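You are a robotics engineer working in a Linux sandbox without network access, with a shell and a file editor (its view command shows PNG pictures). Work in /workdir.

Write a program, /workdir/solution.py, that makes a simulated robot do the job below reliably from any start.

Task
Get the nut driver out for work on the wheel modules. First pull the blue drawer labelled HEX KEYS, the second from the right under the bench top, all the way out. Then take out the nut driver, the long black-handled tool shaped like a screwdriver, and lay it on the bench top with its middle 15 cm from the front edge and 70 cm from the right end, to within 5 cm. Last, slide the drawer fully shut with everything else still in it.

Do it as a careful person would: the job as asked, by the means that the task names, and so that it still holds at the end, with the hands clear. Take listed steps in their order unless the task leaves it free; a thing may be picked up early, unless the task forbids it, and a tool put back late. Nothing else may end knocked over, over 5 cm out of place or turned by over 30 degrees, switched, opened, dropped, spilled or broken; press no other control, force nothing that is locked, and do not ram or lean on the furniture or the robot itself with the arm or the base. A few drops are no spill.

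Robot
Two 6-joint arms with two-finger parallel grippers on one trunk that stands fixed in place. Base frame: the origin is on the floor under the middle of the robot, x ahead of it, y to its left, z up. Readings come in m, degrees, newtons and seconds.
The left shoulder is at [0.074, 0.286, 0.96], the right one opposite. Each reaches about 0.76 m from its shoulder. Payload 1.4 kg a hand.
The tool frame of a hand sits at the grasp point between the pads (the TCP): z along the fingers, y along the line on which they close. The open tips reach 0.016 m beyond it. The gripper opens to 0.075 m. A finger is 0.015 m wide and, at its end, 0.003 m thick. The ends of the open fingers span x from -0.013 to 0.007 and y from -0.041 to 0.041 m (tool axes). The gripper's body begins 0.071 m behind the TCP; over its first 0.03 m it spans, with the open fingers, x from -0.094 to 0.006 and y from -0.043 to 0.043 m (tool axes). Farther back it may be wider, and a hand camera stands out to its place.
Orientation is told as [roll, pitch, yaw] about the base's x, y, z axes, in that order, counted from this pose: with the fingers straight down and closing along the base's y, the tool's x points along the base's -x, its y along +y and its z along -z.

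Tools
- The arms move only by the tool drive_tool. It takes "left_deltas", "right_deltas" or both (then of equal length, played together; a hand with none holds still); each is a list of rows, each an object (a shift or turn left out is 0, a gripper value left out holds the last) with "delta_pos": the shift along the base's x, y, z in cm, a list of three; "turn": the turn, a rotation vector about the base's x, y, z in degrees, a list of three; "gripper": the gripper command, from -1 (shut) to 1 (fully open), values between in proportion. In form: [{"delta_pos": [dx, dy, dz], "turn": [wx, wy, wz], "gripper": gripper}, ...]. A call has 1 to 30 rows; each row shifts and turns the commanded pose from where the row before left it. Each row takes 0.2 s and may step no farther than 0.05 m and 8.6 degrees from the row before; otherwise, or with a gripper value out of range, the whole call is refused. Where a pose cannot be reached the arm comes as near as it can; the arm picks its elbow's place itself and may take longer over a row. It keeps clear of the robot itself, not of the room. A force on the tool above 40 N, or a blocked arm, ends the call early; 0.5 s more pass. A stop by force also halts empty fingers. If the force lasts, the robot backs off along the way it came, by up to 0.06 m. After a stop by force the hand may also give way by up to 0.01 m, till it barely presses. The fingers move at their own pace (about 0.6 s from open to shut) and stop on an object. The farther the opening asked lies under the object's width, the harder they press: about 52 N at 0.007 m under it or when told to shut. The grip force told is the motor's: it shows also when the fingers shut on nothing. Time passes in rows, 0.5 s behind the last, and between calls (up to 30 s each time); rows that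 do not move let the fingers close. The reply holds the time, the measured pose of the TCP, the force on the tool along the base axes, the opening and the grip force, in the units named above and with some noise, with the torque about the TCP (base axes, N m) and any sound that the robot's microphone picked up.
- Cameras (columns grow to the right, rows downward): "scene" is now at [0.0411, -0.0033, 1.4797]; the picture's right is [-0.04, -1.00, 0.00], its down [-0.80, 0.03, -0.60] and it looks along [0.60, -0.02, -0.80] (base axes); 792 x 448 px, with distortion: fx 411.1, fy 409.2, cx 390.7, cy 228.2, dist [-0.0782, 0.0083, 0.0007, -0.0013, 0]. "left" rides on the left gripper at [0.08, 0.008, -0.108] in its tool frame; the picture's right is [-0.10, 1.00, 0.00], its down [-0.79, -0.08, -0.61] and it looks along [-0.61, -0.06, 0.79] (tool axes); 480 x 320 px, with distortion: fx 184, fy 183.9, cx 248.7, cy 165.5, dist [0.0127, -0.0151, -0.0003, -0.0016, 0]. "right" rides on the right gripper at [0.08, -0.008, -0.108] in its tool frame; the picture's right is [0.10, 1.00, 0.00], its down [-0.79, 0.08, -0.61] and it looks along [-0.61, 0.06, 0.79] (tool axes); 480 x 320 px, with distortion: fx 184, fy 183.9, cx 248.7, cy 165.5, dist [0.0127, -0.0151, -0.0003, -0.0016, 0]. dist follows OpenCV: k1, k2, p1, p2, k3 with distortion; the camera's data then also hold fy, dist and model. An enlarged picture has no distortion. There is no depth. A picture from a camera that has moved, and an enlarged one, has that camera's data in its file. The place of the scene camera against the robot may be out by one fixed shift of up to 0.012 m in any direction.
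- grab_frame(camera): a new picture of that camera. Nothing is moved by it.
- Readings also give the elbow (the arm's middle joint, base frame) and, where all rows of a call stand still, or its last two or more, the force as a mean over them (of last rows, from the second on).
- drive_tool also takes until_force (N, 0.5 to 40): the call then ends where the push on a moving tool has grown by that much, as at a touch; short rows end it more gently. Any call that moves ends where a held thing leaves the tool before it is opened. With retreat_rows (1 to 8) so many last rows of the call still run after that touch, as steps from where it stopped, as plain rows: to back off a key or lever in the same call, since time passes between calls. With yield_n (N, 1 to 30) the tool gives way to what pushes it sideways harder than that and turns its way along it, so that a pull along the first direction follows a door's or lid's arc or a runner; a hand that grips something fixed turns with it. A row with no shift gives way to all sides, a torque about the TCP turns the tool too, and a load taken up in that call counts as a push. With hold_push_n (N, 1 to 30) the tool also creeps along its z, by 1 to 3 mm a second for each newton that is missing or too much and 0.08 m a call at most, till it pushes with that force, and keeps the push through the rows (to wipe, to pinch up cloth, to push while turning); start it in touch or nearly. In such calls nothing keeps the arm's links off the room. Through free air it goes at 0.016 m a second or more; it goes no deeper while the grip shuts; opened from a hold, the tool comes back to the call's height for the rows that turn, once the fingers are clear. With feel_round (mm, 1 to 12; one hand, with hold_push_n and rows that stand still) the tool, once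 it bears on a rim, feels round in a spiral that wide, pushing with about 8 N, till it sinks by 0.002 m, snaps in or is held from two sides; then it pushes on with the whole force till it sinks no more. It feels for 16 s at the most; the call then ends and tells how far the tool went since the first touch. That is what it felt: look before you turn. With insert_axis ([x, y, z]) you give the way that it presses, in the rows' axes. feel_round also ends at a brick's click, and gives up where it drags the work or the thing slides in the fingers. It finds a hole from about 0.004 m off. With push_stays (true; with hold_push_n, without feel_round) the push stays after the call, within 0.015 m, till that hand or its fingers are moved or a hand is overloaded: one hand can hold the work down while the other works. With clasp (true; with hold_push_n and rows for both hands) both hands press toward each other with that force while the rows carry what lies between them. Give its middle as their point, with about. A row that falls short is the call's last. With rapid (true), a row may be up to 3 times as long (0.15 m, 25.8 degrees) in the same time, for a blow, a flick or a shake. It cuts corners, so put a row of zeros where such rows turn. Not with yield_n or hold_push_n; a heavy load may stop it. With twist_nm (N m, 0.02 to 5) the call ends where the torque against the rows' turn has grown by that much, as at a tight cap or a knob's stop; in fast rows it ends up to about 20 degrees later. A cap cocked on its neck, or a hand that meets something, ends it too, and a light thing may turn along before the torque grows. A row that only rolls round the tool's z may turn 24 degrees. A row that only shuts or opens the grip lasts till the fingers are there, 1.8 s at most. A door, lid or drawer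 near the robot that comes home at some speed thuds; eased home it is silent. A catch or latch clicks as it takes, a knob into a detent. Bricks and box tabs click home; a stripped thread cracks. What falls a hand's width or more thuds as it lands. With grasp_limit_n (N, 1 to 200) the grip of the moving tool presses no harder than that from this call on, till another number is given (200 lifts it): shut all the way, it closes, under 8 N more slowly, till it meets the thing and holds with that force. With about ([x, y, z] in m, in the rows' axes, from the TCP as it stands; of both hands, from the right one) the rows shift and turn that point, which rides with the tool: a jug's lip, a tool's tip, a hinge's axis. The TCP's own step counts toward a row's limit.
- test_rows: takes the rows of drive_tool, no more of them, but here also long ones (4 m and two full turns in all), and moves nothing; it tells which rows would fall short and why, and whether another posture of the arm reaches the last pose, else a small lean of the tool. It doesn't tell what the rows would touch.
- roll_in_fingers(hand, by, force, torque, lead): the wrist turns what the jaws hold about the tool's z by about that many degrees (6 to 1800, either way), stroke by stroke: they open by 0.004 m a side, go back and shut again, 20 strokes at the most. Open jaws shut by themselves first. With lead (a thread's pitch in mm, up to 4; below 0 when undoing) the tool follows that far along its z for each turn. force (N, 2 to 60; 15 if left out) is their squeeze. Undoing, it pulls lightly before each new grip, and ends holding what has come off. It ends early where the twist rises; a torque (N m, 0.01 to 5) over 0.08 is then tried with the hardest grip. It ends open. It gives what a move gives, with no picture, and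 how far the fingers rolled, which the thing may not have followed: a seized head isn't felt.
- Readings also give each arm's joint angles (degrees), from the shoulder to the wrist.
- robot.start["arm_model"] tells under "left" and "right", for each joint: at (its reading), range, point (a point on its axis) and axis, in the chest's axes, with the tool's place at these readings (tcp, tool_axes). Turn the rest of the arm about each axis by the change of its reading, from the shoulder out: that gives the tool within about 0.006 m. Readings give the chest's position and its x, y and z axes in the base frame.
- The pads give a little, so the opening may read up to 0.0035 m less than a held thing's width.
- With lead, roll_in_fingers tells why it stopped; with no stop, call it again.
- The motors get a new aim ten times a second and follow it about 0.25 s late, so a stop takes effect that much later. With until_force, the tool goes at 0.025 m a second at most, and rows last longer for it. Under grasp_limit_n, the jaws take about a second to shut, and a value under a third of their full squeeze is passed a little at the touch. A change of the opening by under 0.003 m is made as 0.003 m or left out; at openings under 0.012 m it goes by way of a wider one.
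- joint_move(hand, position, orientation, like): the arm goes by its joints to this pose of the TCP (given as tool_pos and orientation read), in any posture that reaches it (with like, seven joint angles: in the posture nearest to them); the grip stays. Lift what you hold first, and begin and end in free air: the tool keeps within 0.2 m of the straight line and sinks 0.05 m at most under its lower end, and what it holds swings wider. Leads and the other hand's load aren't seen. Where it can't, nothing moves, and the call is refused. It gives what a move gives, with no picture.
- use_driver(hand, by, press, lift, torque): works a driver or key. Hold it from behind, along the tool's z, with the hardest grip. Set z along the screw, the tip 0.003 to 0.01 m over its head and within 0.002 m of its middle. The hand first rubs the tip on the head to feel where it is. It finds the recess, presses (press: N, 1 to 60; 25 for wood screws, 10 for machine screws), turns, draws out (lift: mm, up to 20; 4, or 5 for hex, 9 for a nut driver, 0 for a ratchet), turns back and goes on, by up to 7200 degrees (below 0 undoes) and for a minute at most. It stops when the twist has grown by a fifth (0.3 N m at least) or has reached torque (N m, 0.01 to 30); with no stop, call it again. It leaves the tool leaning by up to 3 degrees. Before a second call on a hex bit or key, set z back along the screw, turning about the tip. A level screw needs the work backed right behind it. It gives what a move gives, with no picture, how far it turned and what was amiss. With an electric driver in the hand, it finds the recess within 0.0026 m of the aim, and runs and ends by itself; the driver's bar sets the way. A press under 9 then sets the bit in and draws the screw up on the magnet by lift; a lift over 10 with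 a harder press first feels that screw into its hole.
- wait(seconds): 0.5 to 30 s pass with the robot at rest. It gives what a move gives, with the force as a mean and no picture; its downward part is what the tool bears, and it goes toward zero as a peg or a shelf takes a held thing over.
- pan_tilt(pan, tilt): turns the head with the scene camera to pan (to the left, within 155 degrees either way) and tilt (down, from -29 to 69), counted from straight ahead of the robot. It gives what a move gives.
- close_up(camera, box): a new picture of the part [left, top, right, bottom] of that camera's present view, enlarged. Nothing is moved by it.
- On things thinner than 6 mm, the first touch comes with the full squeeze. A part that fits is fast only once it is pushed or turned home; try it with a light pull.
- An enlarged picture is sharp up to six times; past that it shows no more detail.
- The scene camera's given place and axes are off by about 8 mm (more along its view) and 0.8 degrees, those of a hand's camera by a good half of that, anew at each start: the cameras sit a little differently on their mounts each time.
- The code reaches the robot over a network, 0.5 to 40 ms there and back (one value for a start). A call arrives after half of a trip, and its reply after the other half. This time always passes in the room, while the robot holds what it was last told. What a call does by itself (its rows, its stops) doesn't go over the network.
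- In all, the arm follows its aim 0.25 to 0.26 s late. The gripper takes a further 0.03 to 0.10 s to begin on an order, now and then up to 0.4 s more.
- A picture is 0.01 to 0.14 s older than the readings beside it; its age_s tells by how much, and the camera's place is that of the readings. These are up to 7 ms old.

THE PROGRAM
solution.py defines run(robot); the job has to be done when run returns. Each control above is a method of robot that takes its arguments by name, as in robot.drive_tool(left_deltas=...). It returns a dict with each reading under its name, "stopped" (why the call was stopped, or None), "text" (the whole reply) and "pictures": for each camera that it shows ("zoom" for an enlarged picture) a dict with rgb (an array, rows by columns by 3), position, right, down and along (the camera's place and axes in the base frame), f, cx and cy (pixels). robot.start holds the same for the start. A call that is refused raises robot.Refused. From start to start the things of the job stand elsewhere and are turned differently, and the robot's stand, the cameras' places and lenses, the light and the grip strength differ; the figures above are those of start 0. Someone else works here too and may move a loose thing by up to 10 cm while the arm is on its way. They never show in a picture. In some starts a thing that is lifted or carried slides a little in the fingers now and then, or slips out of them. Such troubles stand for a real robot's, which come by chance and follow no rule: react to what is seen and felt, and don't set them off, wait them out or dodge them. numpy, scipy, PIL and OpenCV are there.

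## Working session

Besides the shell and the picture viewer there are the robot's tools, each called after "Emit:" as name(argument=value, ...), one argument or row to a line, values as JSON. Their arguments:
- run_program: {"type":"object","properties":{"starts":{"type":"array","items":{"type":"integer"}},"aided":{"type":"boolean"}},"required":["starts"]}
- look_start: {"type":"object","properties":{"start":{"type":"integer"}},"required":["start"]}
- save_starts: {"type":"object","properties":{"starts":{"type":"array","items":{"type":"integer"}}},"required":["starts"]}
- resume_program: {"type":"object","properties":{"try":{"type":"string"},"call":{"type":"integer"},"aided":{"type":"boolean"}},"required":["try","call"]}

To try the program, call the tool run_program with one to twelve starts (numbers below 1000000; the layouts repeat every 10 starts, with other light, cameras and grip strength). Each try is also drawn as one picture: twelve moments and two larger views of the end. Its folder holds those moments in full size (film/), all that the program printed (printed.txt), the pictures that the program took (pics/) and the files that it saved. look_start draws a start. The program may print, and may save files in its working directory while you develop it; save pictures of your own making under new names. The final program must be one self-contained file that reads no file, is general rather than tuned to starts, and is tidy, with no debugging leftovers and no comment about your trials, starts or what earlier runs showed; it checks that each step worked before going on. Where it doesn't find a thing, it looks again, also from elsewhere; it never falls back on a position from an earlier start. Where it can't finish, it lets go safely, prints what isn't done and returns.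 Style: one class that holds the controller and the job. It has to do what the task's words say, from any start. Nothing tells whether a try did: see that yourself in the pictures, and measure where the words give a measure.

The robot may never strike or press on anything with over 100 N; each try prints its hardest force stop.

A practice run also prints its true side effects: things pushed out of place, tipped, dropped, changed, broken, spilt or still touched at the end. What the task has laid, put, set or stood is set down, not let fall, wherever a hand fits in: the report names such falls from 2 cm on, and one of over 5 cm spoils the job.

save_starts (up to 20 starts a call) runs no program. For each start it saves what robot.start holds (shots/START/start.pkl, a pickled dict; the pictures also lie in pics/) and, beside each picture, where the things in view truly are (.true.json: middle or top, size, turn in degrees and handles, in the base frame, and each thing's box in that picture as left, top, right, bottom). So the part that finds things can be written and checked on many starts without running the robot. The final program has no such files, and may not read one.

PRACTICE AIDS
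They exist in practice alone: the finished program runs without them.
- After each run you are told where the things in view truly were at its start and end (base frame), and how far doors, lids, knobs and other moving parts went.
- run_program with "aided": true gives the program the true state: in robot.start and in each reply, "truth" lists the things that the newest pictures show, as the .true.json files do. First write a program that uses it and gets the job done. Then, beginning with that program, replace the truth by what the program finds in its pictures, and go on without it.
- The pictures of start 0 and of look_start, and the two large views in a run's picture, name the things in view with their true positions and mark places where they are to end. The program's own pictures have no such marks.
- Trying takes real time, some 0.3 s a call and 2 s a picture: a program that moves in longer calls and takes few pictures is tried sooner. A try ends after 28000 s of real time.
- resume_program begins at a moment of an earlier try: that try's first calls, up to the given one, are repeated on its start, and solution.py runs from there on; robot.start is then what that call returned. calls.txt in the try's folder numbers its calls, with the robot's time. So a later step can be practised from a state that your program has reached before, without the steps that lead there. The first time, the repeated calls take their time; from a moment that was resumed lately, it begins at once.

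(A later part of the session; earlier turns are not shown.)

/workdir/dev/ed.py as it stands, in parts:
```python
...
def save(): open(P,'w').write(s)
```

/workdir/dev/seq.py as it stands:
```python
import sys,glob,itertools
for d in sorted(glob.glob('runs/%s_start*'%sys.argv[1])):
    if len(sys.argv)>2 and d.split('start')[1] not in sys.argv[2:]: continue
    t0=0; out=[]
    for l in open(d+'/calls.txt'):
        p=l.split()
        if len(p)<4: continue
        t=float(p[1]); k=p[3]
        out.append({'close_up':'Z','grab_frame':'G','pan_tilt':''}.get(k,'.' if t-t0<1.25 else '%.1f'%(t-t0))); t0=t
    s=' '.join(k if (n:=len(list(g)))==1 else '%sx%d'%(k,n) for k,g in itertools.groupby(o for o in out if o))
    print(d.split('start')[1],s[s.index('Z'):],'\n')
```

Emit:
resume_program(
  try="018_start108",
  call=122,
  aided=true,
)

```text
start 108: the program ran to its end; ended at 195 s after 22 calls; force stops 0; side effects: none; picture: runs/026_start108/film.png
truly, at the start (base frame, m): hex key drawer middle [0.814, -0.255, 0.71], slid to 0.0 (shut 0.0, open 0.4); workbench right end top [0.424, -0.594, 0.86], turned -135.0 degrees
truly, at the end (base frame, m): hex key drawer middle [0.804, -0.245, 0.71], slid to 0.0137 (shut 0.0, open 0.4); nut driver middle [0.545, -0.338, 0.875], turned -113.0 degrees; workbench right end top [0.424, -0.594, 0.86], turned -135.0 degrees; cap screw middle [0.639, -0.322, 0.693], turned -50.0 degrees; pliers middle [0.735, -0.307, 0.697], turned -49.0 degrees; spanner middle [0.807, -0.192, 0.693], turned -47.0 degrees; dusty wheel middle [0.718, -0.477, 0.873], turned -125.0 degrees; tape measure middle [0.729, -0.425, 0.722], turned -125.0 degrees; hex key middle [0.864, -0.093, 0.691], turned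 -143.0 degrees
truly, parts that move: hex key drawer slides from 0 (shut) to 400 (open) mm: 0 at the start, 0 to 13.7 on the way, 13.7 at the end; wiring drawer slides from 0 (shut) to 400 (open) mm: 0 at the start, 0 to 0 on the way, 0 at the end
0 [0.009 0.338 1.004] [(array([0.136, 0.706, 0.875]), -91.0)]
2 [0.031 0.358 0.994] [(array([0.136, 0.706, 0.875]), -91.0)]
4 [0.059 0.398 0.98 ] [(array([0.136, 0.706, 0.875]), -91.0)]
6 [0.078 0.463 0.966] [(array([0.136, 0.706, 0.875]), -91.0)]
8 [0.076 0.543 0.949] [(array([0.136, 0.706, 0.875]), -91.0)]
10 [0.046 0.621 0.936] [(array([0.136, 0.706, 0.875]), -91.0)]
12 [-0.002  0.677  0.924] [(array([0.106, 0.641, 0.875]), -113.0)]
14 [-0.049  0.711  0.916] [(array([0.106, 0.641, 0.875]), -113.0)]
16 [-0.083  0.727  0.911] [(array([0.106, 0.641, 0.875]), -113.0)]
18 [-0.095  0.731  0.909] [(array([0.106, 0.641, 0.875]), -113.0)]
```

```bash
cd /workdir && cp dev/job.py solution.py && md5sum solution.py; ls runs/025_start108/pics
```

```text
762111c83c1257de2b1ef9cb9b66c401  solution.pyls: cannot access 'runs/025_start108/pics': No such file or directory
```

```bash
cd /workdir && ls runs/026_start108/pics | grep png | tr '\n' ' '; python3 - <<'EOF'
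import glob
from PIL import Image
fs=sorted(glob.glob('runs/026_start108/pics/*_scene.png'))[-6:-2]
print(fs)
ims=[Image.open(f).crop((200,60,600,340)).resize((600,420)) for f in fs]
m=Image.new('RGB',(1200,840))
for i,im in enumerate(ims): m.paste(im,((i%2)*600,(i//2)*420))
m.save('m2.png')
EOF
```

```text
153_scene.png 155_scene.png 157_scene.png 159_scene.png 161_scene.png 163_scene.png 165_scene.png 167_scene.png 169_scene.png 171_scene.png ['runs/026_start108/pics/161_scene.png', 'runs/026_start108/pics/163_scene.png', 'runs/026_start108/pics/165_scene.png', 'runs/026_start108/pics/167_scene.png']
```

View /workdir/m2.png

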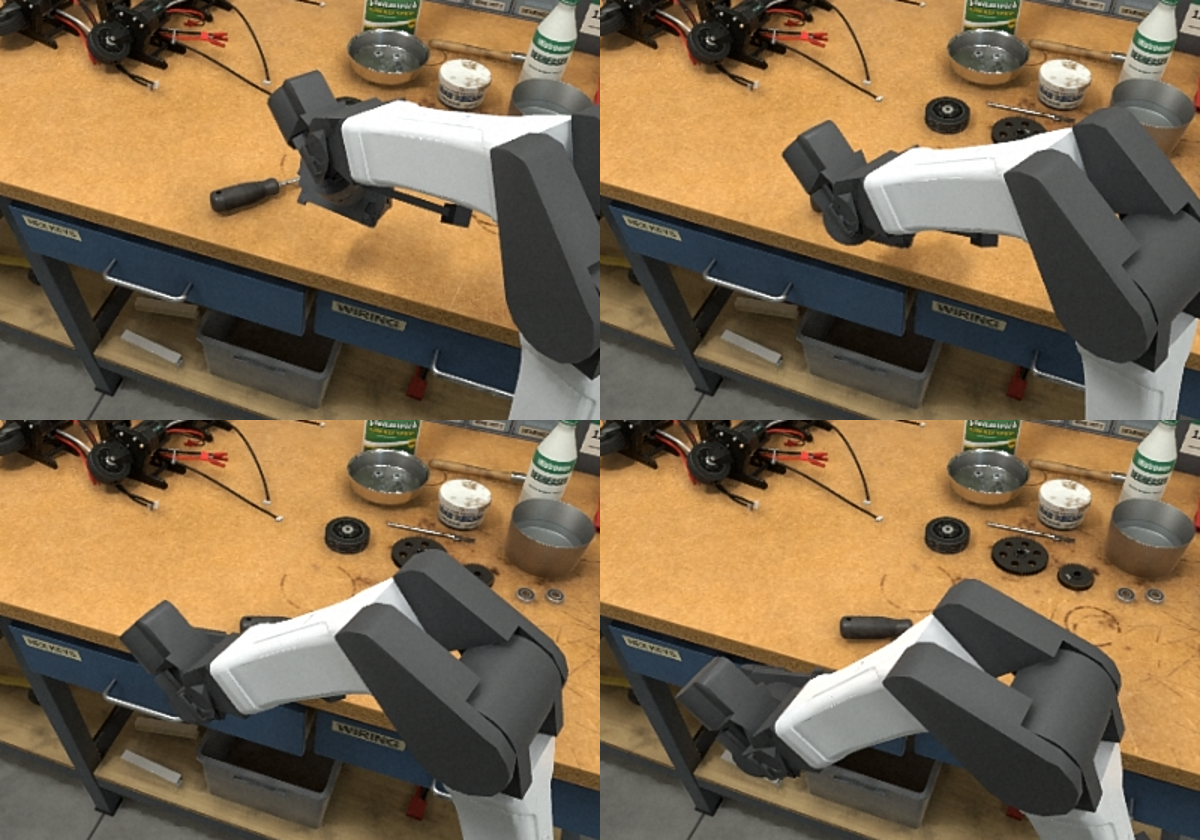

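```bash
cd /workdir && cmp solution.py dev/job.py && md5sum solution.py
```

```text
762111c83c1257de2b1ef9cb9b66c401  solution.py
```

Emit:
run_program(
  starts=[110,111,112,113,114,115,116,117,118,119],
)

```text
start 110: the program ran to its end; ended at 240 s after 174 calls; force stops 0; side effects: none; picture: runs/027_start110/film.png
truly, at the start (base frame, m): hex key drawer middle [0.849, -0.29, 0.71], slid to 0.0 (shut 0.0, open 0.4); workbench right end top [0.46, -0.629, 0.86], turned -135.0 degrees; flanged bearing middle [0.516, -0.7, 0.864], turned -55.0 degrees; flanged bearing middle [0.495, -0.742, 0.864], turned -35.0 degrees; spur gear middle [0.583, -0.654, 0.866], turned 173.0 degrees; wiring drawer middle [0.471, -0.668, 0.71], slid to 0.0 (shut 0.0, open 0.4); square tube middle [0.446, -0.848, 0.873], turned -133.0 degrees
truly, at the end (base frame, m): hex key drawer middle [0.849, -0.29, 0.71], slid to -0.0 (shut 0.0, open 0.4); nut driver middle [0.659, -0.37, 0.875], turned 59.0 degrees; flanged bearing middle [0.516, -0.7, 0.864], turned -55.0 degrees; flanged bearing middle [0.495, -0.742, 0.864], turned -35.0 degrees; spur gear middle [0.583, -0.654, 0.866], turned 173.0 degrees; wiring drawer middle [0.471, -0.668, 0.71], slid to 0.0 (shut 0.0, open 0.4); square tube middle [0.446, -0.848, 0.873], turned -133.0 degrees
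truly, parts that move: hex key drawer slides from 0 (shut) to 400 (open) mm: 0 at the start, 0 to 400 on the way, -0 at the end; wiring drawer slides from 0 (shut) to 400 (open) mm: 0 at the start, 0 to 0 on the way, 0 at the end
Done: the nut driver lies in its place and the drawer is shut.

start 111: the program ran to its end; ended at 258 s after 203 calls; force stops 0; side effects: none; picture: runs/027_start111/film.png
truly, at the start (base frame, m): hex key drawer middle [0.778, -0.29, 0.71], slid to 0.0 (shut 0.0, open 0.4); workbench right end top [0.389, -0.629, 0.86], turned -135.0 degrees; flanged bearing middle [0.446, -0.7, 0.864], turned -55.0 degrees; flanged bearing middle [0.424, -0.742, 0.864], turned -35.0 degrees; spur gear middle [0.513, -0.654, 0.866], turned 173.0 degrees; wiring drawer middle [0.4, -0.668, 0.71], slid to 0.0 (shut 0.0, open 0.4); square tube middle [0.375, -0.848, 0.873], turned -133.0 degrees; big spur gear middle [0.594, -0.601, 0.866], turned 9.0 degrees; wash tub middle [0.516, -0.792, 0.895], turned -135.0 degrees
truly, at the end (base frame, m): hex key drawer middle [0.778, -0.29, 0.71], slid to -0.0 (shut 0.0, open 0.4); nut driver middle [0.565, -0.381, 0.875], turned 64.0 degrees; workbench right end top [0.389, -0.629, 0.86], turned -135.0 degrees; flanged bearing middle [0.446, -0.7, 0.864], turned -55.0 degrees; flanged bearing middle [0.424, -0.742, 0.864], turned -35.0 degrees; spur gear middle [0.513, -0.654, 0.866], turned 173.0 degrees; wiring drawer middle [0.4, -0.668, 0.71], slid to 0.0 (shut 0.0, open 0.4); big spur gear middle [0.594, -0.601, 0.866], turned 9.0 degrees; square tube middle [0.375, -0.848, 0.873], turned -133.0 degrees; wash tub middle [0.516, -0.792, 0.895], turned -135.0 degrees
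truly, parts that move: hex key drawer slides from 0 (shut) to 400 (open) mm: 0 at the start, 0 to 400 on the way, -0 at the end; wiring drawer slides from 0 (shut) to 400 (open) mm: 0 at the start, 0 to 0 on the way, 0 at the end
Done: the nut driver lies in its place and the drawer is shut.

start 112: the program ran to its end; ended at 264 s after 206 calls; force stops 0; side effects: none; picture: runs/027_start112/film.png
truly, at the start (base frame, m): hex key drawer middle [0.778, -0.219, 0.71], slid to 0.0 (shut 0.0, open 0.4); workbench right end top [0.389, -0.559, 0.86], turned -135.0 degrees; flanged bearing middle [0.446, -0.629, 0.864], turned -55.0 degrees; flanged bearing middle [0.424, -0.672, 0.864], turned -35.0 degrees; spur gear middle [0.513, -0.583, 0.866], turned 173.0 degrees; square tube middle [0.375, -0.778, 0.873], turned -133.0 degrees; wiring drawer middle [0.4, -0.598, 0.71], slid to 0.0 (shut 0.0, open 0.4); big spur gear middle [0.594, -0.53, 0.866], turned 9.0 degrees; wash tub middle [0.516, -0.721, 0.895], turned -135.0 degrees; grease brush middle [0.64, -0.584, 0.864], turned -132.0 degrees
truly, at the end (base frame, m): hex key drawer middle [0.778, -0.219, 0.71], slid to -0.0 (shut 0.0, open 0.4); nut driver middle [0.586, -0.301, 0.875], turned 61.0 degrees; workbench right end top [0.389, -0.559, 0.86], turned -135.0 degrees; flanged bearing middle [0.424, -0.672, 0.864], turned -35.0 degrees; spur gear middle [0.513, -0.583, 0.866], turned 173.0 degrees; square tube middle [0.375, -0.778, 0.873], turned -133.0 degrees; wiring drawer middle [0.4, -0.598, 0.71], slid to 0.0 (shut 0.0, open 0.4); big spur gear middle [0.594, -0.53, 0.866], turned 9.0 degrees; wash tub middle [0.516, -0.721, 0.895], turned -135.0 degrees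; grease brush middle [0.64, -0.584, 0.864], turned -132.0 degrees
truly, parts that move: hex key drawer slides from 0 (shut) to 400 (open) mm: 0 at the start, 0 to 400 on the way, -0 at the end; wiring drawer slides from 0 (shut) to 400 (open) mm: 0 at the start, 0 to 0 on the way, 0 at the end; module four wheel turns from 0 (shut) to 360 (open) degrees: -0 at the start, -0 to -0 on the way, -0 at the end; module four steering fork turns from 0 (shut) to 360 (open) degrees: 42 at the start, 42 to 42 on the way, 42 at the end; vice jaw slides from -43 (shut) to 32 (open) mm: 0 at the start, 0 to 0 on the way, 0 at the end
Done: the nut driver lies in its place and the drawer is shut.

start 113: the program ran to its end; ended at 287 s after 212 calls; force stops 0; side effects: none; picture: runs/027_start113/film.png
truly, at the start (base frame, m): hex key drawer middle [0.849, -0.29, 0.71], slid to 0.0 (shut 0.0, open 0.4); workbench right end top [0.46, -0.629, 0.86], turned -135.0 degrees; flanged bearing middle [0.516, -0.7, 0.864], turned -55.0 degrees; flanged bearing middle [0.495, -0.742, 0.864], turned -35.0 degrees; spur gear middle [0.583, -0.654, 0.866], turned 173.0 degrees; wiring drawer middle [0.471, -0.668, 0.71], slid to 0.0 (shut 0.0, open 0.4); square tube middle [0.446, -0.848, 0.873], turned -133.0 degrees
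truly, at the end (base frame, m): hex key drawer middle [0.849, -0.29, 0.71], slid to -0.0 (shut 0.0, open 0.4); nut driver middle [0.646, -0.385, 0.875], turned 74.0 degrees; workbench right end top [0.46, -0.629, 0.86], turned -135.0 degrees; flanged bearing middle [0.516, -0.7, 0.864], turned -55.0 degrees; flanged bearing middle [0.495, -0.742, 0.864], turned -35.0 degrees; spur gear middle [0.583, -0.654, 0.866], turned 173.0 degrees; wiring drawer middle [0.471, -0.668, 0.71], slid to 0.0 (shut 0.0, open 0.4); square tube middle [0.446, -0.848, 0.873], turned -133.0 degrees
truly, parts that move: hex key drawer slides from 0 (shut) to 400 (open) mm: 0 at the start, 0 to 400 on the way, -0 at the end; wiring drawer slides from 0 (shut) to 400 (open) mm: 0 at the start, 0 to 0 on the way, 0 at the end
Done: the nut driver lies in its place and the drawer is shut.

start 114: the program ran to its end; ended at 383 s after 290 calls; force stops 2, the hardest at 40 N; side effects: none; picture: runs/027_start114/film.png
truly, at the start (base frame, m): hex key drawer middle [0.814, -0.255, 0.71], slid to 0.0 (shut 0.0, open 0.4); workbench right end top [0.424, -0.594, 0.86], turned -135.0 degrees; flanged bearing middle [0.481, -0.665, 0.864], turned -55.0 degrees; flanged bearing middle [0.46, -0.707, 0.864], turned -35.0 degrees; spur gear middle [0.548, -0.619, 0.866], turned 173.0 degrees; wiring drawer middle [0.435, -0.633, 0.71], slid to 0.0 (shut 0.0, open 0.4); square tube middle [0.41, -0.813, 0.873], turned -133.0 degrees; big spur gear middle [0.629, -0.566, 0.866], turned 9.0 degrees; wash tub middle [0.552, -0.756, 0.895], turned -135.0 degrees
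truly, at the end (base frame, m): hex key drawer middle [0.814, -0.255, 0.71], slid to -0.0 (shut 0.0, open 0.4); nut driver middle [0.617, -0.339, 0.875], turned -118.0 degrees; workbench right end top [0.424, -0.594, 0.86], turned -135.0 degrees; flanged bearing middle [0.481, -0.665, 0.864], turned -55.0 degrees; flanged bearing middle [0.46, -0.707, 0.864], turned -35.0 degrees; spur gear middle [0.548, -0.619, 0.866], turned 173.0 degrees; wiring drawer middle [0.435, -0.633, 0.71], slid to 0.0 (shut 0.0, open 0.4); square tube middle [0.41, -0.813, 0.873], turned -133.0 degrees; big spur gear middle [0.629, -0.566, 0.866], turned 9.0 degrees; red wire spool middle [0.495, -0.636, 0.714], turned -135.0 degrees; white wire spool middle [0.382, -0.749, 0.714], turned -135.0 degrees; wash tub middle [0.552, -0.756, 0.895], turned -135.0 degrees; black wire spool middle [0.46, -0.714, 0.714], turned -135.0 degrees
truly, parts that move: hex key drawer slides from 0 (shut) to 400 (open) mm: 0 at the start, 0 to 392.2 on the way, -0 at the end; wiring drawer slides from 0 (shut) to 400 (open) mm: 0 at the start, 0 to 0 on the way, 0 at the end
Done: the nut driver lies in its place and the drawer is shut.

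start 115: the program ran to its end; ended at 306 s after 243 calls; force stops 0; side effects: none; picture: runs/027_start115/film.png
truly, at the start (base frame, m): hex key drawer middle [0.778, -0.219, 0.71], slid to 0.0 (shut 0.0, open 0.4); workbench right end top [0.389, -0.559, 0.86], turned -135.0 degrees; flanged bearing middle [0.445, -0.629, 0.864], turned -55.0 degrees; flanged bearing middle [0.424, -0.672, 0.864], turned -35.0 degrees; spur gear middle [0.513, -0.583, 0.866], turned 173.0 degrees; square tube middle [0.375, -0.778, 0.873], turned -133.0 degrees; wiring drawer middle [0.4, -0.598, 0.71], slid to 0.0 (shut 0.0, open 0.4); big spur gear middle [0.594, -0.53, 0.866], turned 9.0 degrees; insulating tape middle [0.453, -0.396, 0.698], turned -135.0 degrees; wash tub middle [0.516, -0.721, 0.895], turned -135.0 degrees; grease brush middle [0.64, -0.584, 0.864], turned -132.0 degrees
truly, at the end (base frame, m): hex key drawer middle [0.778, -0.219, 0.71], slid to -0.0 (shut 0.0, open 0.4); nut driver middle [0.586, -0.288, 0.875], turned -86.0 degrees; workbench right end top [0.389, -0.559, 0.86], turned -135.0 degrees; flanged bearing middle [0.445, -0.629, 0.864], turned -55.0 degrees; flanged bearing middle [0.424, -0.672, 0.864], turned -35.0 degrees; spur gear middle [0.513, -0.583, 0.866], turned 173.0 degrees; square tube middle [0.375, -0.778, 0.873], turned -133.0 degrees; wiring drawer middle [0.4, -0.598, 0.71], slid to 0.0 (shut 0.0, open 0.4); big spur gear middle [0.594, -0.53, 0.866], turned 9.0 degrees; wash tub middle [0.516, -0.721, 0.895], turned -135.0 degrees; grease brush middle [0.64, -0.584, 0.864], turned -132.0 degrees
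truly, parts that move: hex key drawer slides from 0 (shut) to 400 (open) mm: 0 at the start, 0 to 400 on the way, -0 at the end; wiring drawer slides from 0 (shut) to 400 (open) mm: 0 at the start, 0 to 0 on the way, 0 at the end; module four wheel turns from 0 (shut) to 360 (open) degrees: -0 at the start, -0 to -0 on the way, -0 at the end
Done: the nut driver lies in its place and the drawer is shut.

start 116: the program ran to its end; ended at 278 s after 200 calls; force stops 0; side effects: nut driver was dropped, not set down; picture: runs/027_start116/film.png
truly, at the start (base frame, m): hex key drawer middle [0.814, -0.255, 0.71], slid to 0.0 (shut 0.0, open 0.4); workbench right end top [0.424, -0.594, 0.86], turned -135.0 degrees; flanged bearing middle [0.481, -0.665, 0.864], turned -55.0 degrees; flanged bearing middle [0.46, -0.707, 0.864], turned -35.0 degrees; spur gear middle [0.548, -0.619, 0.866], turned 173.0 degrees; wiring drawer middle [0.435, -0.633, 0.71], slid to 0.0 (shut 0.0, open 0.4); square tube middle [0.41, -0.813, 0.873], turned -133.0 degrees; big spur gear middle [0.629, -0.566, 0.866], turned 9.0 degrees; wash tub middle [0.552, -0.756, 0.895], turned -135.0 degrees
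truly, at the end (base frame, m): hex key drawer middle [0.814, -0.255, 0.71], slid to -0.0 (shut 0.0, open 0.4); workbench right end top [0.424, -0.594, 0.86], turned -135.0 degrees; flanged bearing middle [0.46, -0.707, 0.864], turned -35.0 degrees; spur gear middle [0.548, -0.619, 0.866], turned 173.0 degrees; wiring drawer middle [0.435, -0.633, 0.71], slid to 0.0 (shut 0.0, open 0.4); square tube middle [0.41, -0.813, 0.873], turned -133.0 degrees; big spur gear middle [0.629, -0.566, 0.866], turned 9.0 degrees; wash tub middle [0.552, -0.756, 0.895], turned -135.0 degrees
truly, parts that move: hex key drawer slides from 0 (shut) to 400 (open) mm: 0 at the start, 0 to 400 on the way, -0 at the end; wiring drawer slides from 0 (shut) to 400 (open) mm: 0 at the start, 0 to 0 on the way, 0 at the end
Not done: laying out the nut driver (the nut driver or its place is out of reach).

start 117: the program ran to its end; ended at 232 s after 181 calls; force stops 0; side effects: none; picture: runs/027_start117/film.png
truly, at the start (base frame, m): hex key drawer middle [0.778, -0.29, 0.71], slid to 0.0 (shut 0.0, open 0.4); workbench right end top [0.389, -0.629, 0.86], turned -135.0 degrees; flanged bearing middle [0.446, -0.7, 0.864], turned -55.0 degrees; flanged bearing middle [0.424, -0.742, 0.864], turned -35.0 degrees; spur gear middle [0.513, -0.654, 0.866], turned 173.0 degrees; wiring drawer middle [0.4, -0.668, 0.71], slid to 0.0 (shut 0.0, open 0.4); square tube middle [0.375, -0.848, 0.873], turned -133.0 degrees; big spur gear middle [0.594, -0.601, 0.866], turned 9.0 degrees; wash tub middle [0.516, -0.792, 0.895], turned -135.0 degrees
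truly, at the end (base frame, m): hex key drawer middle [0.778, -0.29, 0.71], slid to -0.0 (shut 0.0, open 0.4); nut driver middle [0.578, -0.38, 0.875], turned -86.0 degrees; workbench right end top [0.389, -0.629, 0.86], turned -135.0 degrees; flanged bearing middle [0.446, -0.7, 0.864], turned -55.0 degrees; flanged bearing middle [0.424, -0.742, 0.864], turned -35.0 degrees; spur gear middle [0.513, -0.654, 0.866], turned 173.0 degrees; wiring drawer middle [0.4, -0.668, 0.71], slid to 0.0 (shut 0.0, open 0.4); big spur gear middle [0.594, -0.601, 0.866], turned 9.0 degrees; square tube middle [0.375, -0.848, 0.873], turned -133.0 degrees; wash tub middle [0.516, -0.792, 0.895], turned -135.0 degrees
truly, parts that move: hex key drawer slides from 0 (shut) to 400 (open) mm: 0 at the start, 0 to 400 on the way, -0 at the end; wiring drawer slides from 0 (shut) to 400 (open) mm: 0 at the start, 0 to 0 on the way, 0 at the end; module four wheel turns from 0 (shut) to 360 (open) degrees: -0 at the start, -0 to -0 on the way, -0 at the end; module four steering fork turns from 0 (shut) to 360 (open) degrees: 42 at the start, 42 to 42 on the way, 42 at the end
Done: the nut driver lies in its place and the drawer is shut.

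start 118: the program ran to its end; ended at 288 s after 210 calls; force stops 1, the hardest at 40 N; side effects: none; picture: runs/027_start118/film.png
truly, at the start (base frame, m): hex key drawer middle [0.814, -0.255, 0.71], slid to 0.0 (shut 0.0, open 0.4); workbench right end top [0.424, -0.594, 0.86], turned -135.0 degrees; flanged bearing middle [0.481, -0.665, 0.864], turned -55.0 degrees; flanged bearing middle [0.46, -0.707, 0.864], turned -35.0 degrees; spur gear middle [0.548, -0.619, 0.866], turned 173.0 degrees; wiring drawer middle [0.435, -0.633, 0.71], slid to 0.0 (shut 0.0, open 0.4); square tube middle [0.41, -0.813, 0.873], turned -133.0 degrees; big spur gear middle [0.629, -0.566, 0.866], turned 9.0 degrees; wash tub middle [0.552, -0.756, 0.895], turned -135.0 degrees
truly, at the end (base frame, m): hex key drawer middle [0.814, -0.255, 0.71], slid to -0.0 (shut 0.0, open 0.4); nut driver middle [0.612, -0.328, 0.875], turned 75.0 degrees; flanged bearing middle [0.481, -0.665, 0.864], turned -55.0 degrees; flanged bearing middle [0.46, -0.707, 0.864], turned -35.0 degrees; spur gear middle [0.548, -0.619, 0.866], turned 173.0 degrees; wiring drawer middle [0.435, -0.633, 0.71], slid to 0.0 (shut 0.0, open 0.4); square tube middle [0.41, -0.813, 0.873], turned -133.0 degrees; big spur gear middle [0.629, -0.566, 0.866], turned 9.0 degrees; wash tub middle [0.552, -0.756, 0.895], turned -135.0 degrees
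truly, parts that move: hex key drawer slides from 0 (shut) to 400 (open) mm: 0 at the start, 0 to 400 on the way, -0 at the end; wiring drawer slides from 0 (shut) to 400 (open) mm: 0 at the start, 0 to 0 on the way, 0 at the end
Done: the nut driver lies in its place and the drawer is shut.

start 119: the program ran to its end; ended at 271 s after 206 calls; force stops 0; side effects: none; picture: runs/027_start119/film.png
truly, at the start (base frame, m): hex key drawer middle [0.778, -0.29, 0.71], slid to 0.0 (shut 0.0, open 0.4); workbench right end top [0.389, -0.629, 0.86], turned -135.0 degrees; flanged bearing middle [0.424, -0.742, 0.864], turned -35.0 degrees; spur gear middle [0.513, -0.654, 0.866], turned 173.0 degrees; wiring drawer middle [0.4, -0.668, 0.71], slid to 0.0 (shut 0.0, open 0.4); square tube middle [0.375, -0.848, 0.873], turned -133.0 degrees; big spur gear middle [0.594, -0.601, 0.866], turned 9.0 degrees; wash tub middle [0.516, -0.792, 0.895], turned -135.0 degrees
truly, at the end (base frame, m): hex key drawer middle [0.778, -0.29, 0.71], slid to -0.0 (shut 0.0, open 0.4); nut driver middle [0.576, -0.39, 0.875], turned -87.0 degrees; workbench right end top [0.389, -0.629, 0.86], turned -135.0 degrees; flanged bearing middle [0.446, -0.7, 0.864], turned -55.0 degrees; flanged bearing middle [0.424, -0.742, 0.864], turned -35.0 degrees; spur gear middle [0.513, -0.654, 0.866], turned 173.0 degrees; wiring drawer middle [0.4, -0.668, 0.71], slid to 0.0 (shut 0.0, open 0.4); big spur gear middle [0.594, -0.601, 0.866], turned 9.0 degrees; square tube middle [0.375, -0.848, 0.873], turned -133.0 degrees; wash tub middle [0.516, -0.792, 0.895], turned -135.0 degrees
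truly, parts that move: hex key drawer slides from 0 (shut) to 400 (open) mm: 0 at the start, 0 to 400 on the way, -0 at the end; wiring drawer slides from 0 (shut) to 400 (open) mm: 0 at the start, 0 to 0 on the way, 0 at the end; module four wheel turns from 0 (shut) to 360 (open) degrees: -0 at the start, -0 to -0 on the way, -0 at the end; module four steering fork turns from 0 (shut) to 360 (open) degrees: 42 at the start, 42 to 42 on the way, 42 at the end
Done: the nut driver lies in its place and the drawer is shut.
```

```bash
cd /workdir && python3 dev/seq.py 027 114 116 118; for s in 114 116 118; do ls runs/027_start$s/pics | grep png | tr '\n' ' '; echo; done
```

```text
114 Zx2 . 6.4 2.2 G 2.0 .x25 1.6 3.3 6.6 Zx3 . 6.5 2.2 G 2.0 .x24 2.5 2.6 2.5 1.3 .x30 1.6 . 1.8 2.9 6.3 Z . 6.4 1.8 G 1.8 .x22 1.7 2.4 6.3 Zx3 1.4 6.5 2.1 G 1.4 G . 1.5 .x14 1.6 1.9 2.8 6.7 5.3 2.0 .x13 2.2 1.5 . 6.0 Zx2 . 6.3 1.9 1.7 1.9 . 2.3 2.4 2.3 1.3 .x2 1.5 3.1 6.4 Z 1.4 4.4 2.1 2.0 .x51 2.0 3.1 4.6 . Zx2 

116 Zx2 1.3 6.4 2.2 G 1.8 .x13 2.5x2 2.6 1.3 .x21 1.3 . 1.8 2.6 6.3 Zx3 1.3 5.1 2.1 G 1.5 G . 1.5 .x8 1.6 1.9 2.6 5.3 . 1.6 3.2 Zx3 1.9 4.7 2.3 G 1.3 G . 1.6 .x13 1.6 2.9 4.8 Zx3 . 6.3 1.7x2 1.8 . 2.5 2.6 2.5 1.4 .x2 1.6 2.8 6.4 Z 1.3 4.5 2.1 2.0 .x44 1.9 3.1 4.6 . Z 

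118 Zx2 . 6.5 2.2 G 2.0 .x7 2.5 2.6 2.5 1.4 .x19 1.7 2.5 6.3 Zx3 1.5 5.3 2.2 G 1.3 G . 1.6 .x10 1.4 2.0 2.9 5.6 2.0 .x11 1.6 . 3.5 Zx2 . 6.4 1.7 1.8 1.9 . 2.3 2.6 2.5 1.4 .x2 1.5 2.6 6.5 Z 1.4 4.7 2.1 2.0 .x35 1.9 3.1 4.7 1.3 Zx3 1.6 5.5 . G 1.3 G . 1.6 .x13 2.0 .x2 2.0 .x13 1.6 . 5.2 Z 

000_left.png 000_right.png 000_scene.png 005_scene.png 007_scene.png 010_scene.png 012_scene.png 016_zoom.png 018_zoom.png 023_left.png 060_zoom.png 062_zoom.png 064_zoom.png 070_left.png 147_zoom.png 152_left.png 183_zoom.png 185_zoom.png 187_zoom.png 192_right.png 194_right.png 239_zoom.png 241_zoom.png 260_zoom.png 325_zoom.png 327_zoom.png 
000_left.png 000_right.png 000_scene.png 005_scene.png 007_scene.png 010_scene.png 012_scene.png 015_zoom.png 018_zoom.png 023_left.png 079_zoom.png 081_zoom.png 084_zoom.png 089_right.png 091_right.png 114_zoom.png 117_zoom.png 119_zoom.png 124_right.png 126_right.png 149_zoom.png 151_zoom.png 153_zoom.png 173_zoom.png 231_zoom.png 
000_left.png 000_right.png 000_scene.png 005_scene.png 007_scene.png 010_scene.png 012_scene.png 015_zoom.png 018_zoom.png 023_left.png 067_zoom.png 069_zoom.png 072_zoom.png 077_right.png 079_right.png 118_zoom.png 121_zoom.png 141_zoom.png 191_zoom.png 193_zoom.png 196_zoom.png 200_right.png 202_right.png 242_zoom.png 
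```

View /workdir/runs/027_start116/film.png

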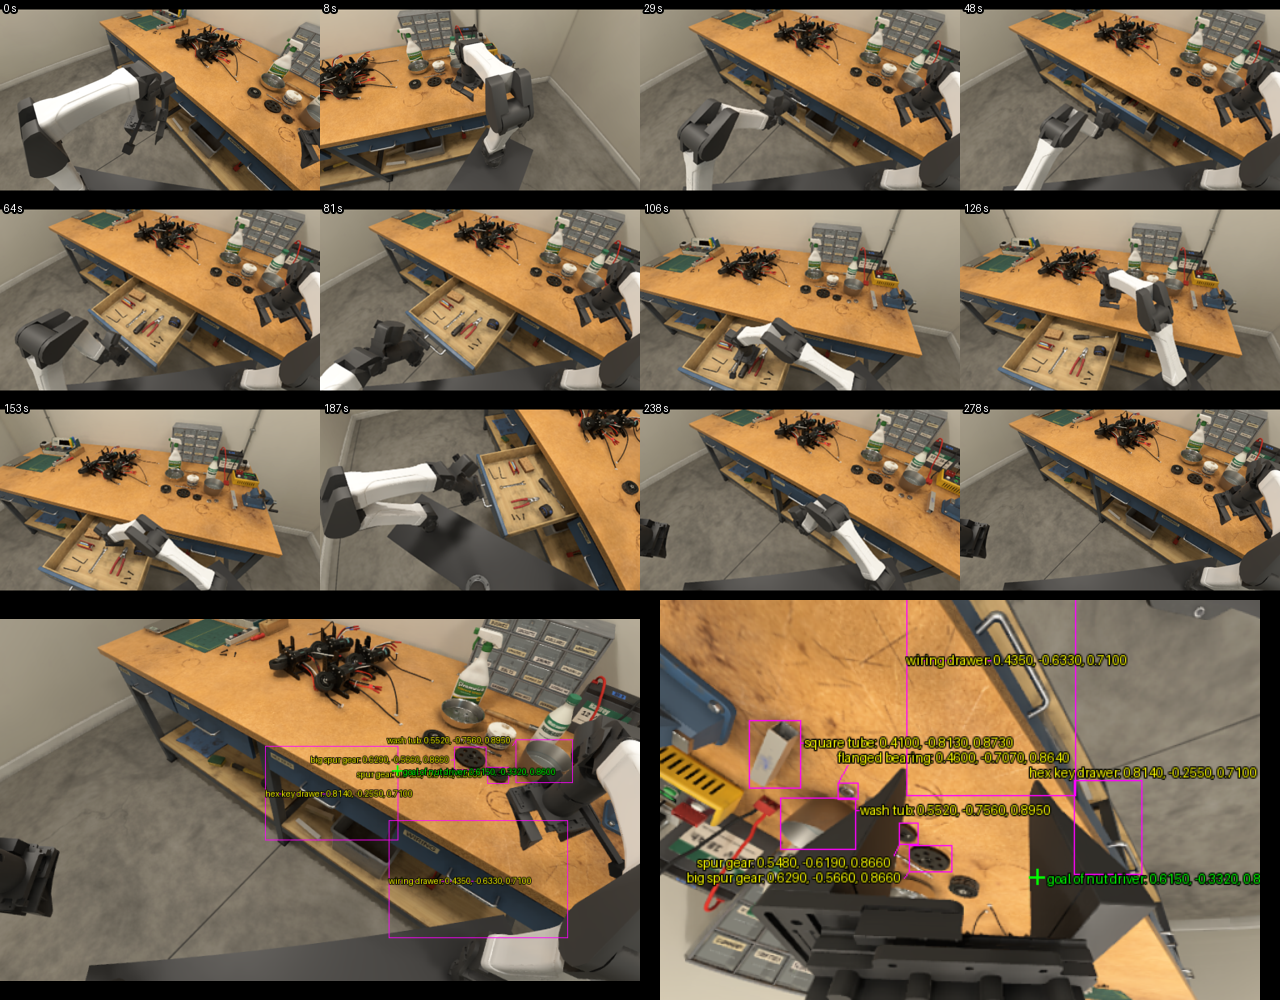

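```bash
cd /workdir && python3 - <<'EOF'
from PIL import Image,ImageDraw
d='runs/027_start116/pics/'
fs=['081_zoom','091_right','117_zoom','124_right','126_right','151_zoom']
m=Image.new('RGB',(1500,840))
for i,f in enumerate(fs):
    im=Image.open(d+f+'.png').convert('RGB'); im.thumbnail((500,420)) if im.width>500 else None
    m.paste(im,((i%3)*500,(i//3)*420)); ImageDraw.Draw(m).text(((i%3)*500+4,(i//3)*420+4),f,fill=(255,0,0))
m.save('m2.png')
EOF
awk '{d=$2-t; t=$2; if ($1>=66 && $1<=130) printf "%s:%s(%.1f) ", $1, substr($4,1,5), d}' runs/027_start116/calls.txt
```

```text
66:close(0.0) 67:pan_t(1.6) 68:close(0.0) 69:pan_t(3.7) 70:close(0.1) 71:drive(1.3) 72:drive(5.1) 73:drive(2.1) 74:grab_(0.0) 75:drive(1.5) 76:grab_(0.0) 77:drive(1.1) 78:drive(1.5) 79:drive(1.0) 80:drive(0.9) 81:drive(0.9) 82:drive(1.0) 83:drive(0.9) 84:drive(0.9) 85:drive(0.9) 86:drive(1.0) 87:drive(1.6) 88:drive(1.9) 89:drive(2.6) 90:drive(5.3) 91:drive(1.1) 92:drive(1.6) 93:drive(3.2) 94:pan_t(1.0) 95:close(0.0) 96:pan_t(2.2) 97:close(0.0) 98:pan_t(3.7) 99:close(0.0) 100:drive(1.9) 101:drive(4.7) 102:drive(2.3) 103:grab_(0.0) 104:drive(1.3) 105:grab_(0.0) 106:drive(1.1) 107:drive(1.6) 108:drive(0.9) 109:drive(0.9) 110:drive(0.9) 111:drive(0.9) 112:drive(1.0) 113:drive(0.9) 114:drive(0.9) 115:drive(0.9) 116:drive(1.0) 117:drive(0.9) 118:drive(0.9) 119:drive(1.1) 120:drive(1.1) 121:drive(1.6) 122:drive(2.9) 123:drive(4.8) 124:pan_t(1.0) 125:close(0.0) 126:pan_t(2.3) 127:close(0.0) 128:pan_t(3.7) 129:close(0.1) 130:drive(0.9) 
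```

View /workdir/m2.png

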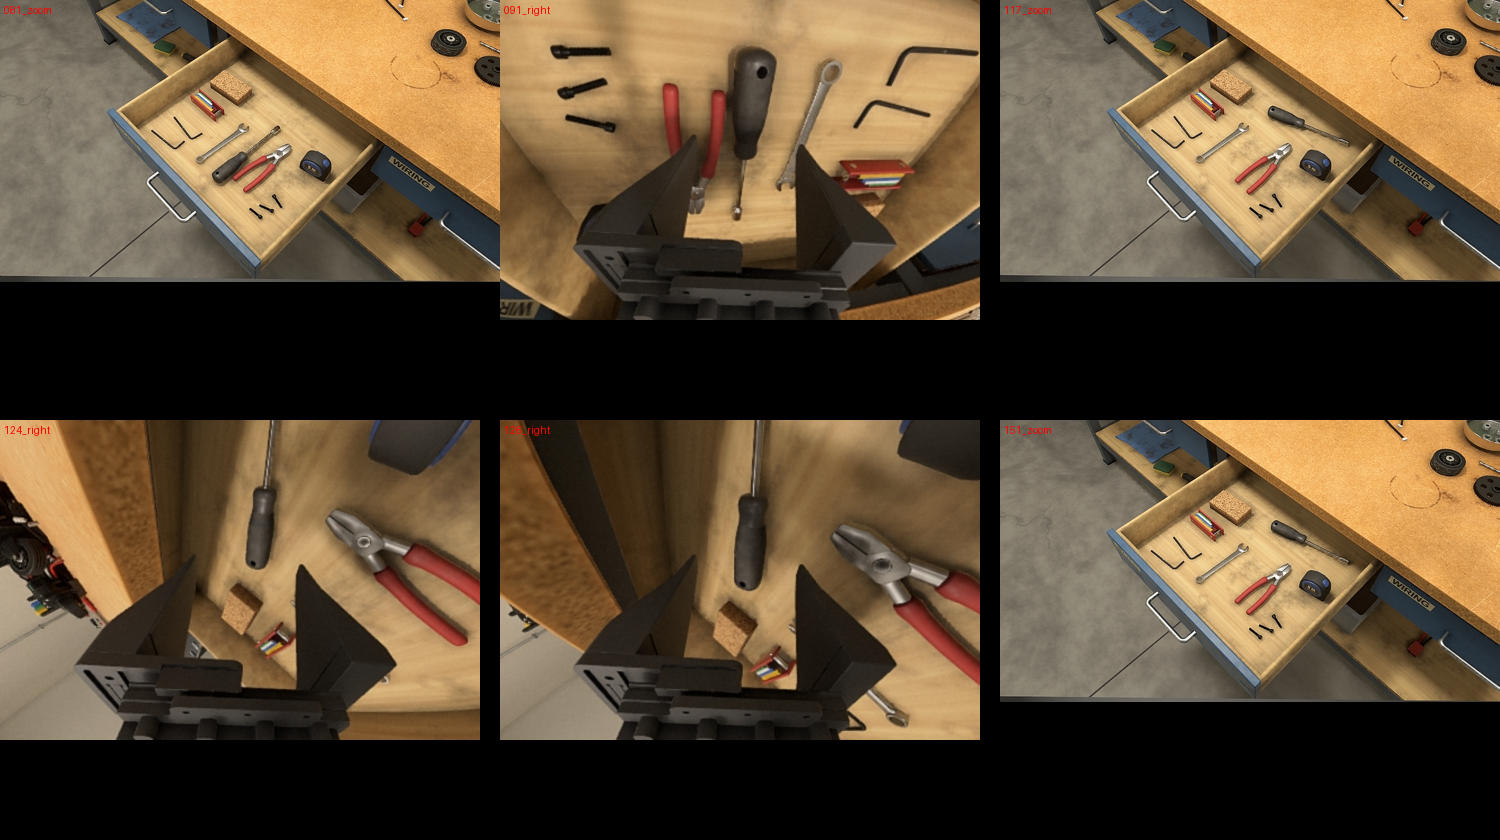

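```bash
cd /workdir && cat > dev/probe.py <<'EOF'
def run(robot):
    s = robot.start
    for h in ("left", "right"):
        print(h, *[s[h + k] for k in ("_tool_pos", "_orientation", "_contact_force", "_finger_gap", "_joint angles")])
    std = ('time:', 'left_', 'right_', 'chest ', 'head pan', 'left joints allow', 'right joints allow')
    print([l[:300] for l in s["text"].split("\n") if not l.startswith(std)])
    for cam in ("left", "right", "scene"):
        r = robot.grab_frame(camera=cam)
        print(cam, [(t["centre"], t["yaw"], t["tilt"], t.get("handles")) for t in r.get("truth", []) if t["name"] == "nut driver"])
EOF
cp dev/probe.py solution.py
```

```text
(no output)
```

Emit:
resume_program(
  try="027_start116",
  call=87,
  aided=true,
)

```text
start 116: the program ran to its end; ended at 115 s after 3 calls; force stops 0; side effects: nut driver is still touched; picture: runs/028_start116/film.png
truly, at the start (base frame, m): hex key drawer middle [0.814, -0.255, 0.71], slid to 0.0 (shut 0.0, open 0.4); workbench right end top [0.424, -0.594, 0.86], turned -135.0 degrees; flanged bearing middle [0.481, -0.665, 0.864], turned -55.0 degrees; flanged bearing middle [0.46, -0.707, 0.864], turned -35.0 degrees; spur gear middle [0.548, -0.619, 0.866], turned 173.0 degrees; wiring drawer middle [0.435, -0.633, 0.71], slid to 0.0 (shut 0.0, open 0.4); square tube middle [0.41, -0.813, 0.873], turned -133.0 degrees; big spur gear middle [0.629, -0.566, 0.866], turned 9.0 degrees; wash tub middle [0.552, -0.756, 0.895], turned -135.0 degrees
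truly, at the end (base frame, m): hex key drawer middle [0.531, 0.028, 0.71], slid to 0.4 (shut 0.0, open 0.4); nut driver middle [0.504, 0.015, 0.704], turned -44.0 degrees; workbench right end top [0.424, -0.594, 0.86], turned -135.0 degrees; spanner middle [0.534, 0.081, 0.693], turned -47.0 degrees; pliers middle [0.462, -0.034, 0.697], turned -49.0 degrees; cap screw middle [0.341, -0.006, 0.693], turned 140.0 degrees; cap screw middle [0.353, -0.031, 0.693], turned 155.0 degrees; cap screw middle [0.371, -0.057, 0.693], turned 120.0 degrees; hex key middle [0.59, 0.18, 0.691], turned -143.0 degrees; hex key middle [0.555, 0.23, 0.691], turned -130.0 degrees; tape measure middle [0.456, -0.152, 0.722], turned -125.0 degrees; hex key set middle [0.654, 0.131, 0.703], turned -135.0 degrees; sanding block middle [0.718, 0.067, 0.704], turned -130.0 degrees
truly, parts that move: hex key drawer slides from 0 (shut) to 400 (open) mm: 0 at the start, 0 to 400 on the way, 400 at the end; wiring drawer slides from 0 (shut) to 400 (open) mm: 0 at the start, 0 to 0 on the way, 0 at the end
left [0.2224, 0.4487, 1.0195] [11.0, -11.7, -1.5] [-1.6, -0.7, -1.8] 0.0404 [-34.2, -17.8, 0.0, 110.6, 71.3, 92.2, -35.0]
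right [0.4585, 0.0589, 0.725] [10.6, 0.0, -43.9] [0.7, -0.6, 3.2] 0.0312 [36.8, 68.1, 0.0, 58.3, 43.1, 88.3, 80.9]
[]
left [([0.504, 0.015, 0.704], -44.0, 0, [[0.456, 0.063, 0.704]])]
right [([0.504, 0.015, 0.704], -44.0, 0, [[0.456, 0.063, 0.704]])]
scene [([0.504, 0.015, 0.704], -44.0, 0, [[0.456, 0.063, 0.704]])]
```

Emit:
resume_program(
  try="027_start116",
  call=89,
  aided=true,
)

```text
start 116: the program ran to its end; ended at 120 s after 3 calls; force stops 0; side effects: nut driver is still touched; picture: runs/029_start116/film.png
truly, at the start (base frame, m): hex key drawer middle [0.814, -0.255, 0.71], slid to 0.0 (shut 0.0, open 0.4); workbench right end top [0.424, -0.594, 0.86], turned -135.0 degrees; flanged bearing middle [0.481, -0.665, 0.864], turned -55.0 degrees; flanged bearing middle [0.46, -0.707, 0.864], turned -35.0 degrees; spur gear middle [0.548, -0.619, 0.866], turned 173.0 degrees; wiring drawer middle [0.435, -0.633, 0.71], slid to 0.0 (shut 0.0, open 0.4); square tube middle [0.41, -0.813, 0.873], turned -133.0 degrees; big spur gear middle [0.629, -0.566, 0.866], turned 9.0 degrees; wash tub middle [0.552, -0.756, 0.895], turned -135.0 degrees
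truly, at the end (base frame, m): hex key drawer middle [0.531, 0.028, 0.71], slid to 0.4 (shut 0.0, open 0.4); nut driver middle [0.5, 0.033, 0.881], turned -32.0 degrees; workbench right end top [0.424, -0.594, 0.86], turned -135.0 degrees; pliers middle [0.462, -0.034, 0.697], turned -49.0 degrees; spanner middle [0.534, 0.081, 0.693], turned -47.0 degrees; cap screw middle [0.341, -0.006, 0.693], turned 140.0 degrees; cap screw middle [0.353, -0.031, 0.693], turned 155.0 degrees; cap screw middle [0.371, -0.057, 0.693], turned 120.0 degrees; tape measure middle [0.456, -0.152, 0.722], turned -125.0 degrees; hex key middle [0.59, 0.18, 0.691], turned -143.0 degrees; hex key middle [0.555, 0.23, 0.691], turned -130.0 degrees; hex key set middle [0.654, 0.131, 0.703], turned -135.0 degrees; sanding block middle [0.718, 0.067, 0.704], turned -130.0 degrees
truly, parts that move: hex key drawer slides from 0 (shut) to 400 (open) mm: 0 at the start, 0 to 400 on the way, 400 at the end; wiring drawer slides from 0 (shut) to 400 (open) mm: 0 at the start, 0 to 0 on the way, 0 at the end
left [0.2224, 0.4488, 1.0196] [11.1, -11.7, -1.5] [-1.6, -0.6, -1.7] 0.0404 [-34.2, -17.8, 0.0, 110.6, 71.3, 92.2, -34.9]
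right [0.4543, 0.0553, 0.9371] [19.8, -0.9, -43.9] [2.5, 2.0, -1.8] 0.0305 [36.6, 43.8, 0.0, 57.0, 59.5, 87.6, 80.8]
[]
left [([0.5, 0.033, 0.881], -32.0, 33, [[0.451, 0.064, 0.916]])]
right [([0.5, 0.033, 0.881], -32.0, 33, [[0.451, 0.064, 0.916]])]
scene [([0.5, 0.033, 0.881], -32.0, 33, [[0.451, 0.064, 0.916]])]
```

```bash
cd /workdir && cp dev/job.py solution.py; ls runs | tail -3; python3 - <<'EOF'
from PIL import Image,ImageDraw
import glob
ds=sorted(glob.glob('runs/02[89]_start116')+glob.glob('runs/03*_start116'))
m=Image.new('RGB',(1280,900))
for i,d in enumerate(ds[-2:]):
    m.paste(Image.open(sorted(glob.glob(d+'/pics/*_right.png'))[-1]),(0,i*450))
    m.paste(Image.open(sorted(glob.glob(d+'/pics/*_scene.png'))[-1]),(485,i*450))
m.save('m2.png')
EOF
```

```text
027_start119
028_start116
029_start116
```

View /workdir/m2.png

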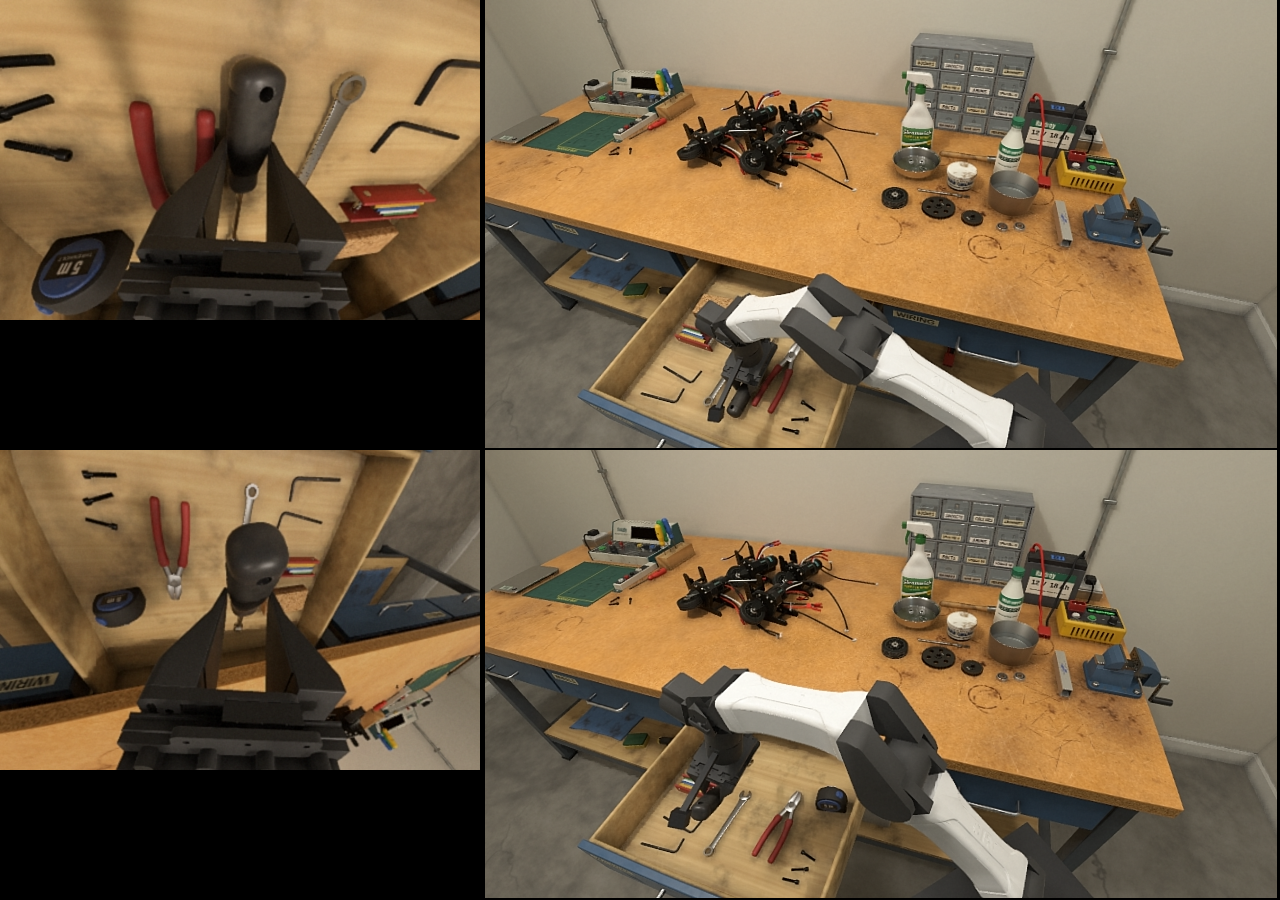

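```bash
cd /workdir && cat > dev/calls.sh <<'EOF'
awk -v a=$2 -v b=$3 '{d=$2-t; t=$2; if ($1>=a && $1<=b && (d>1.02 || $4!="drive_tool") && $4!="pan_tilt") printf "%s:%s%.1f ", $1, ($4=="drive_tool"?"":substr($4,1,1)), d}' runs/$1/calls.txt; echo
EOF
sh dev/calls.sh 027_start114 10 160; sh dev/calls.sh 027_start118 10 170; python3 - <<'EOF'
from PIL import Image,ImageDraw
d='runs/027_start114/pics/'
fs=['018_zoom','023_left','070_left','147_zoom','152_left','183_zoom']
m=Image.new('RGB',(1500,680))
for i,f in enumerate(fs):
    im=Image.open(d+f+'.png').convert('RGB'); im.thumbnail((500,340))
    m.paste(im,((i%3)*500,(i//3)*340)); ImageDraw.Draw(m).text(((i%3)*500+4,(i//3)*340+4),f,fill=(255,0,0))
m.save('m2.png')
EOF
```

```text
11:g0.0 12:2.9 14:c0.0 16:c0.0 17:1.2 18:6.4 19:2.2 20:g0.0 21:2.0 47:1.6 48:3.3 49:6.6 51:c0.1 53:c0.0 55:c0.0 56:1.2 57:6.5 58:2.2 59:g0.0 60:2.0 84:1.1 85:2.5 86:2.6 87:2.5 88:1.3 119:1.6 121:1.8 122:2.9 123:6.3 125:c0.0 127:6.4 128:1.8 129:g0.0 130:1.8 143:1.1 153:1.7 154:2.4 155:6.3 157:c0.0 159:c0.0 
11:g0.0 12:2.9 14:c0.0 16:c0.0 17:1.2 18:6.5 19:2.2 20:g0.0 21:2.0 28:1.2 29:2.5 30:2.6 31:2.5 32:1.4 52:1.7 53:2.5 54:6.3 56:c0.1 58:c0.0 60:c0.1 61:1.5 62:5.3 63:2.2 64:g0.0 65:1.3 66:g0.0 67:1.1 68:1.6 79:1.4 80:2.0 81:2.9 82:5.6 83:2.0 95:1.6 97:3.5 99:c0.0 101:c0.0 103:6.4 104:1.7 105:1.8 106:1.9 108:2.3 109:2.6 110:2.5 111:1.4 114:1.5 115:2.6 116:6.5 118:c0.0 119:1.4 120:4.7 121:2.1 122:2.0 158:1.9 159:3.1 160:4.7 161:1.3 163:c0.1 165:c0.0 167:c0.0 168:1.6 169:5.5 
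```

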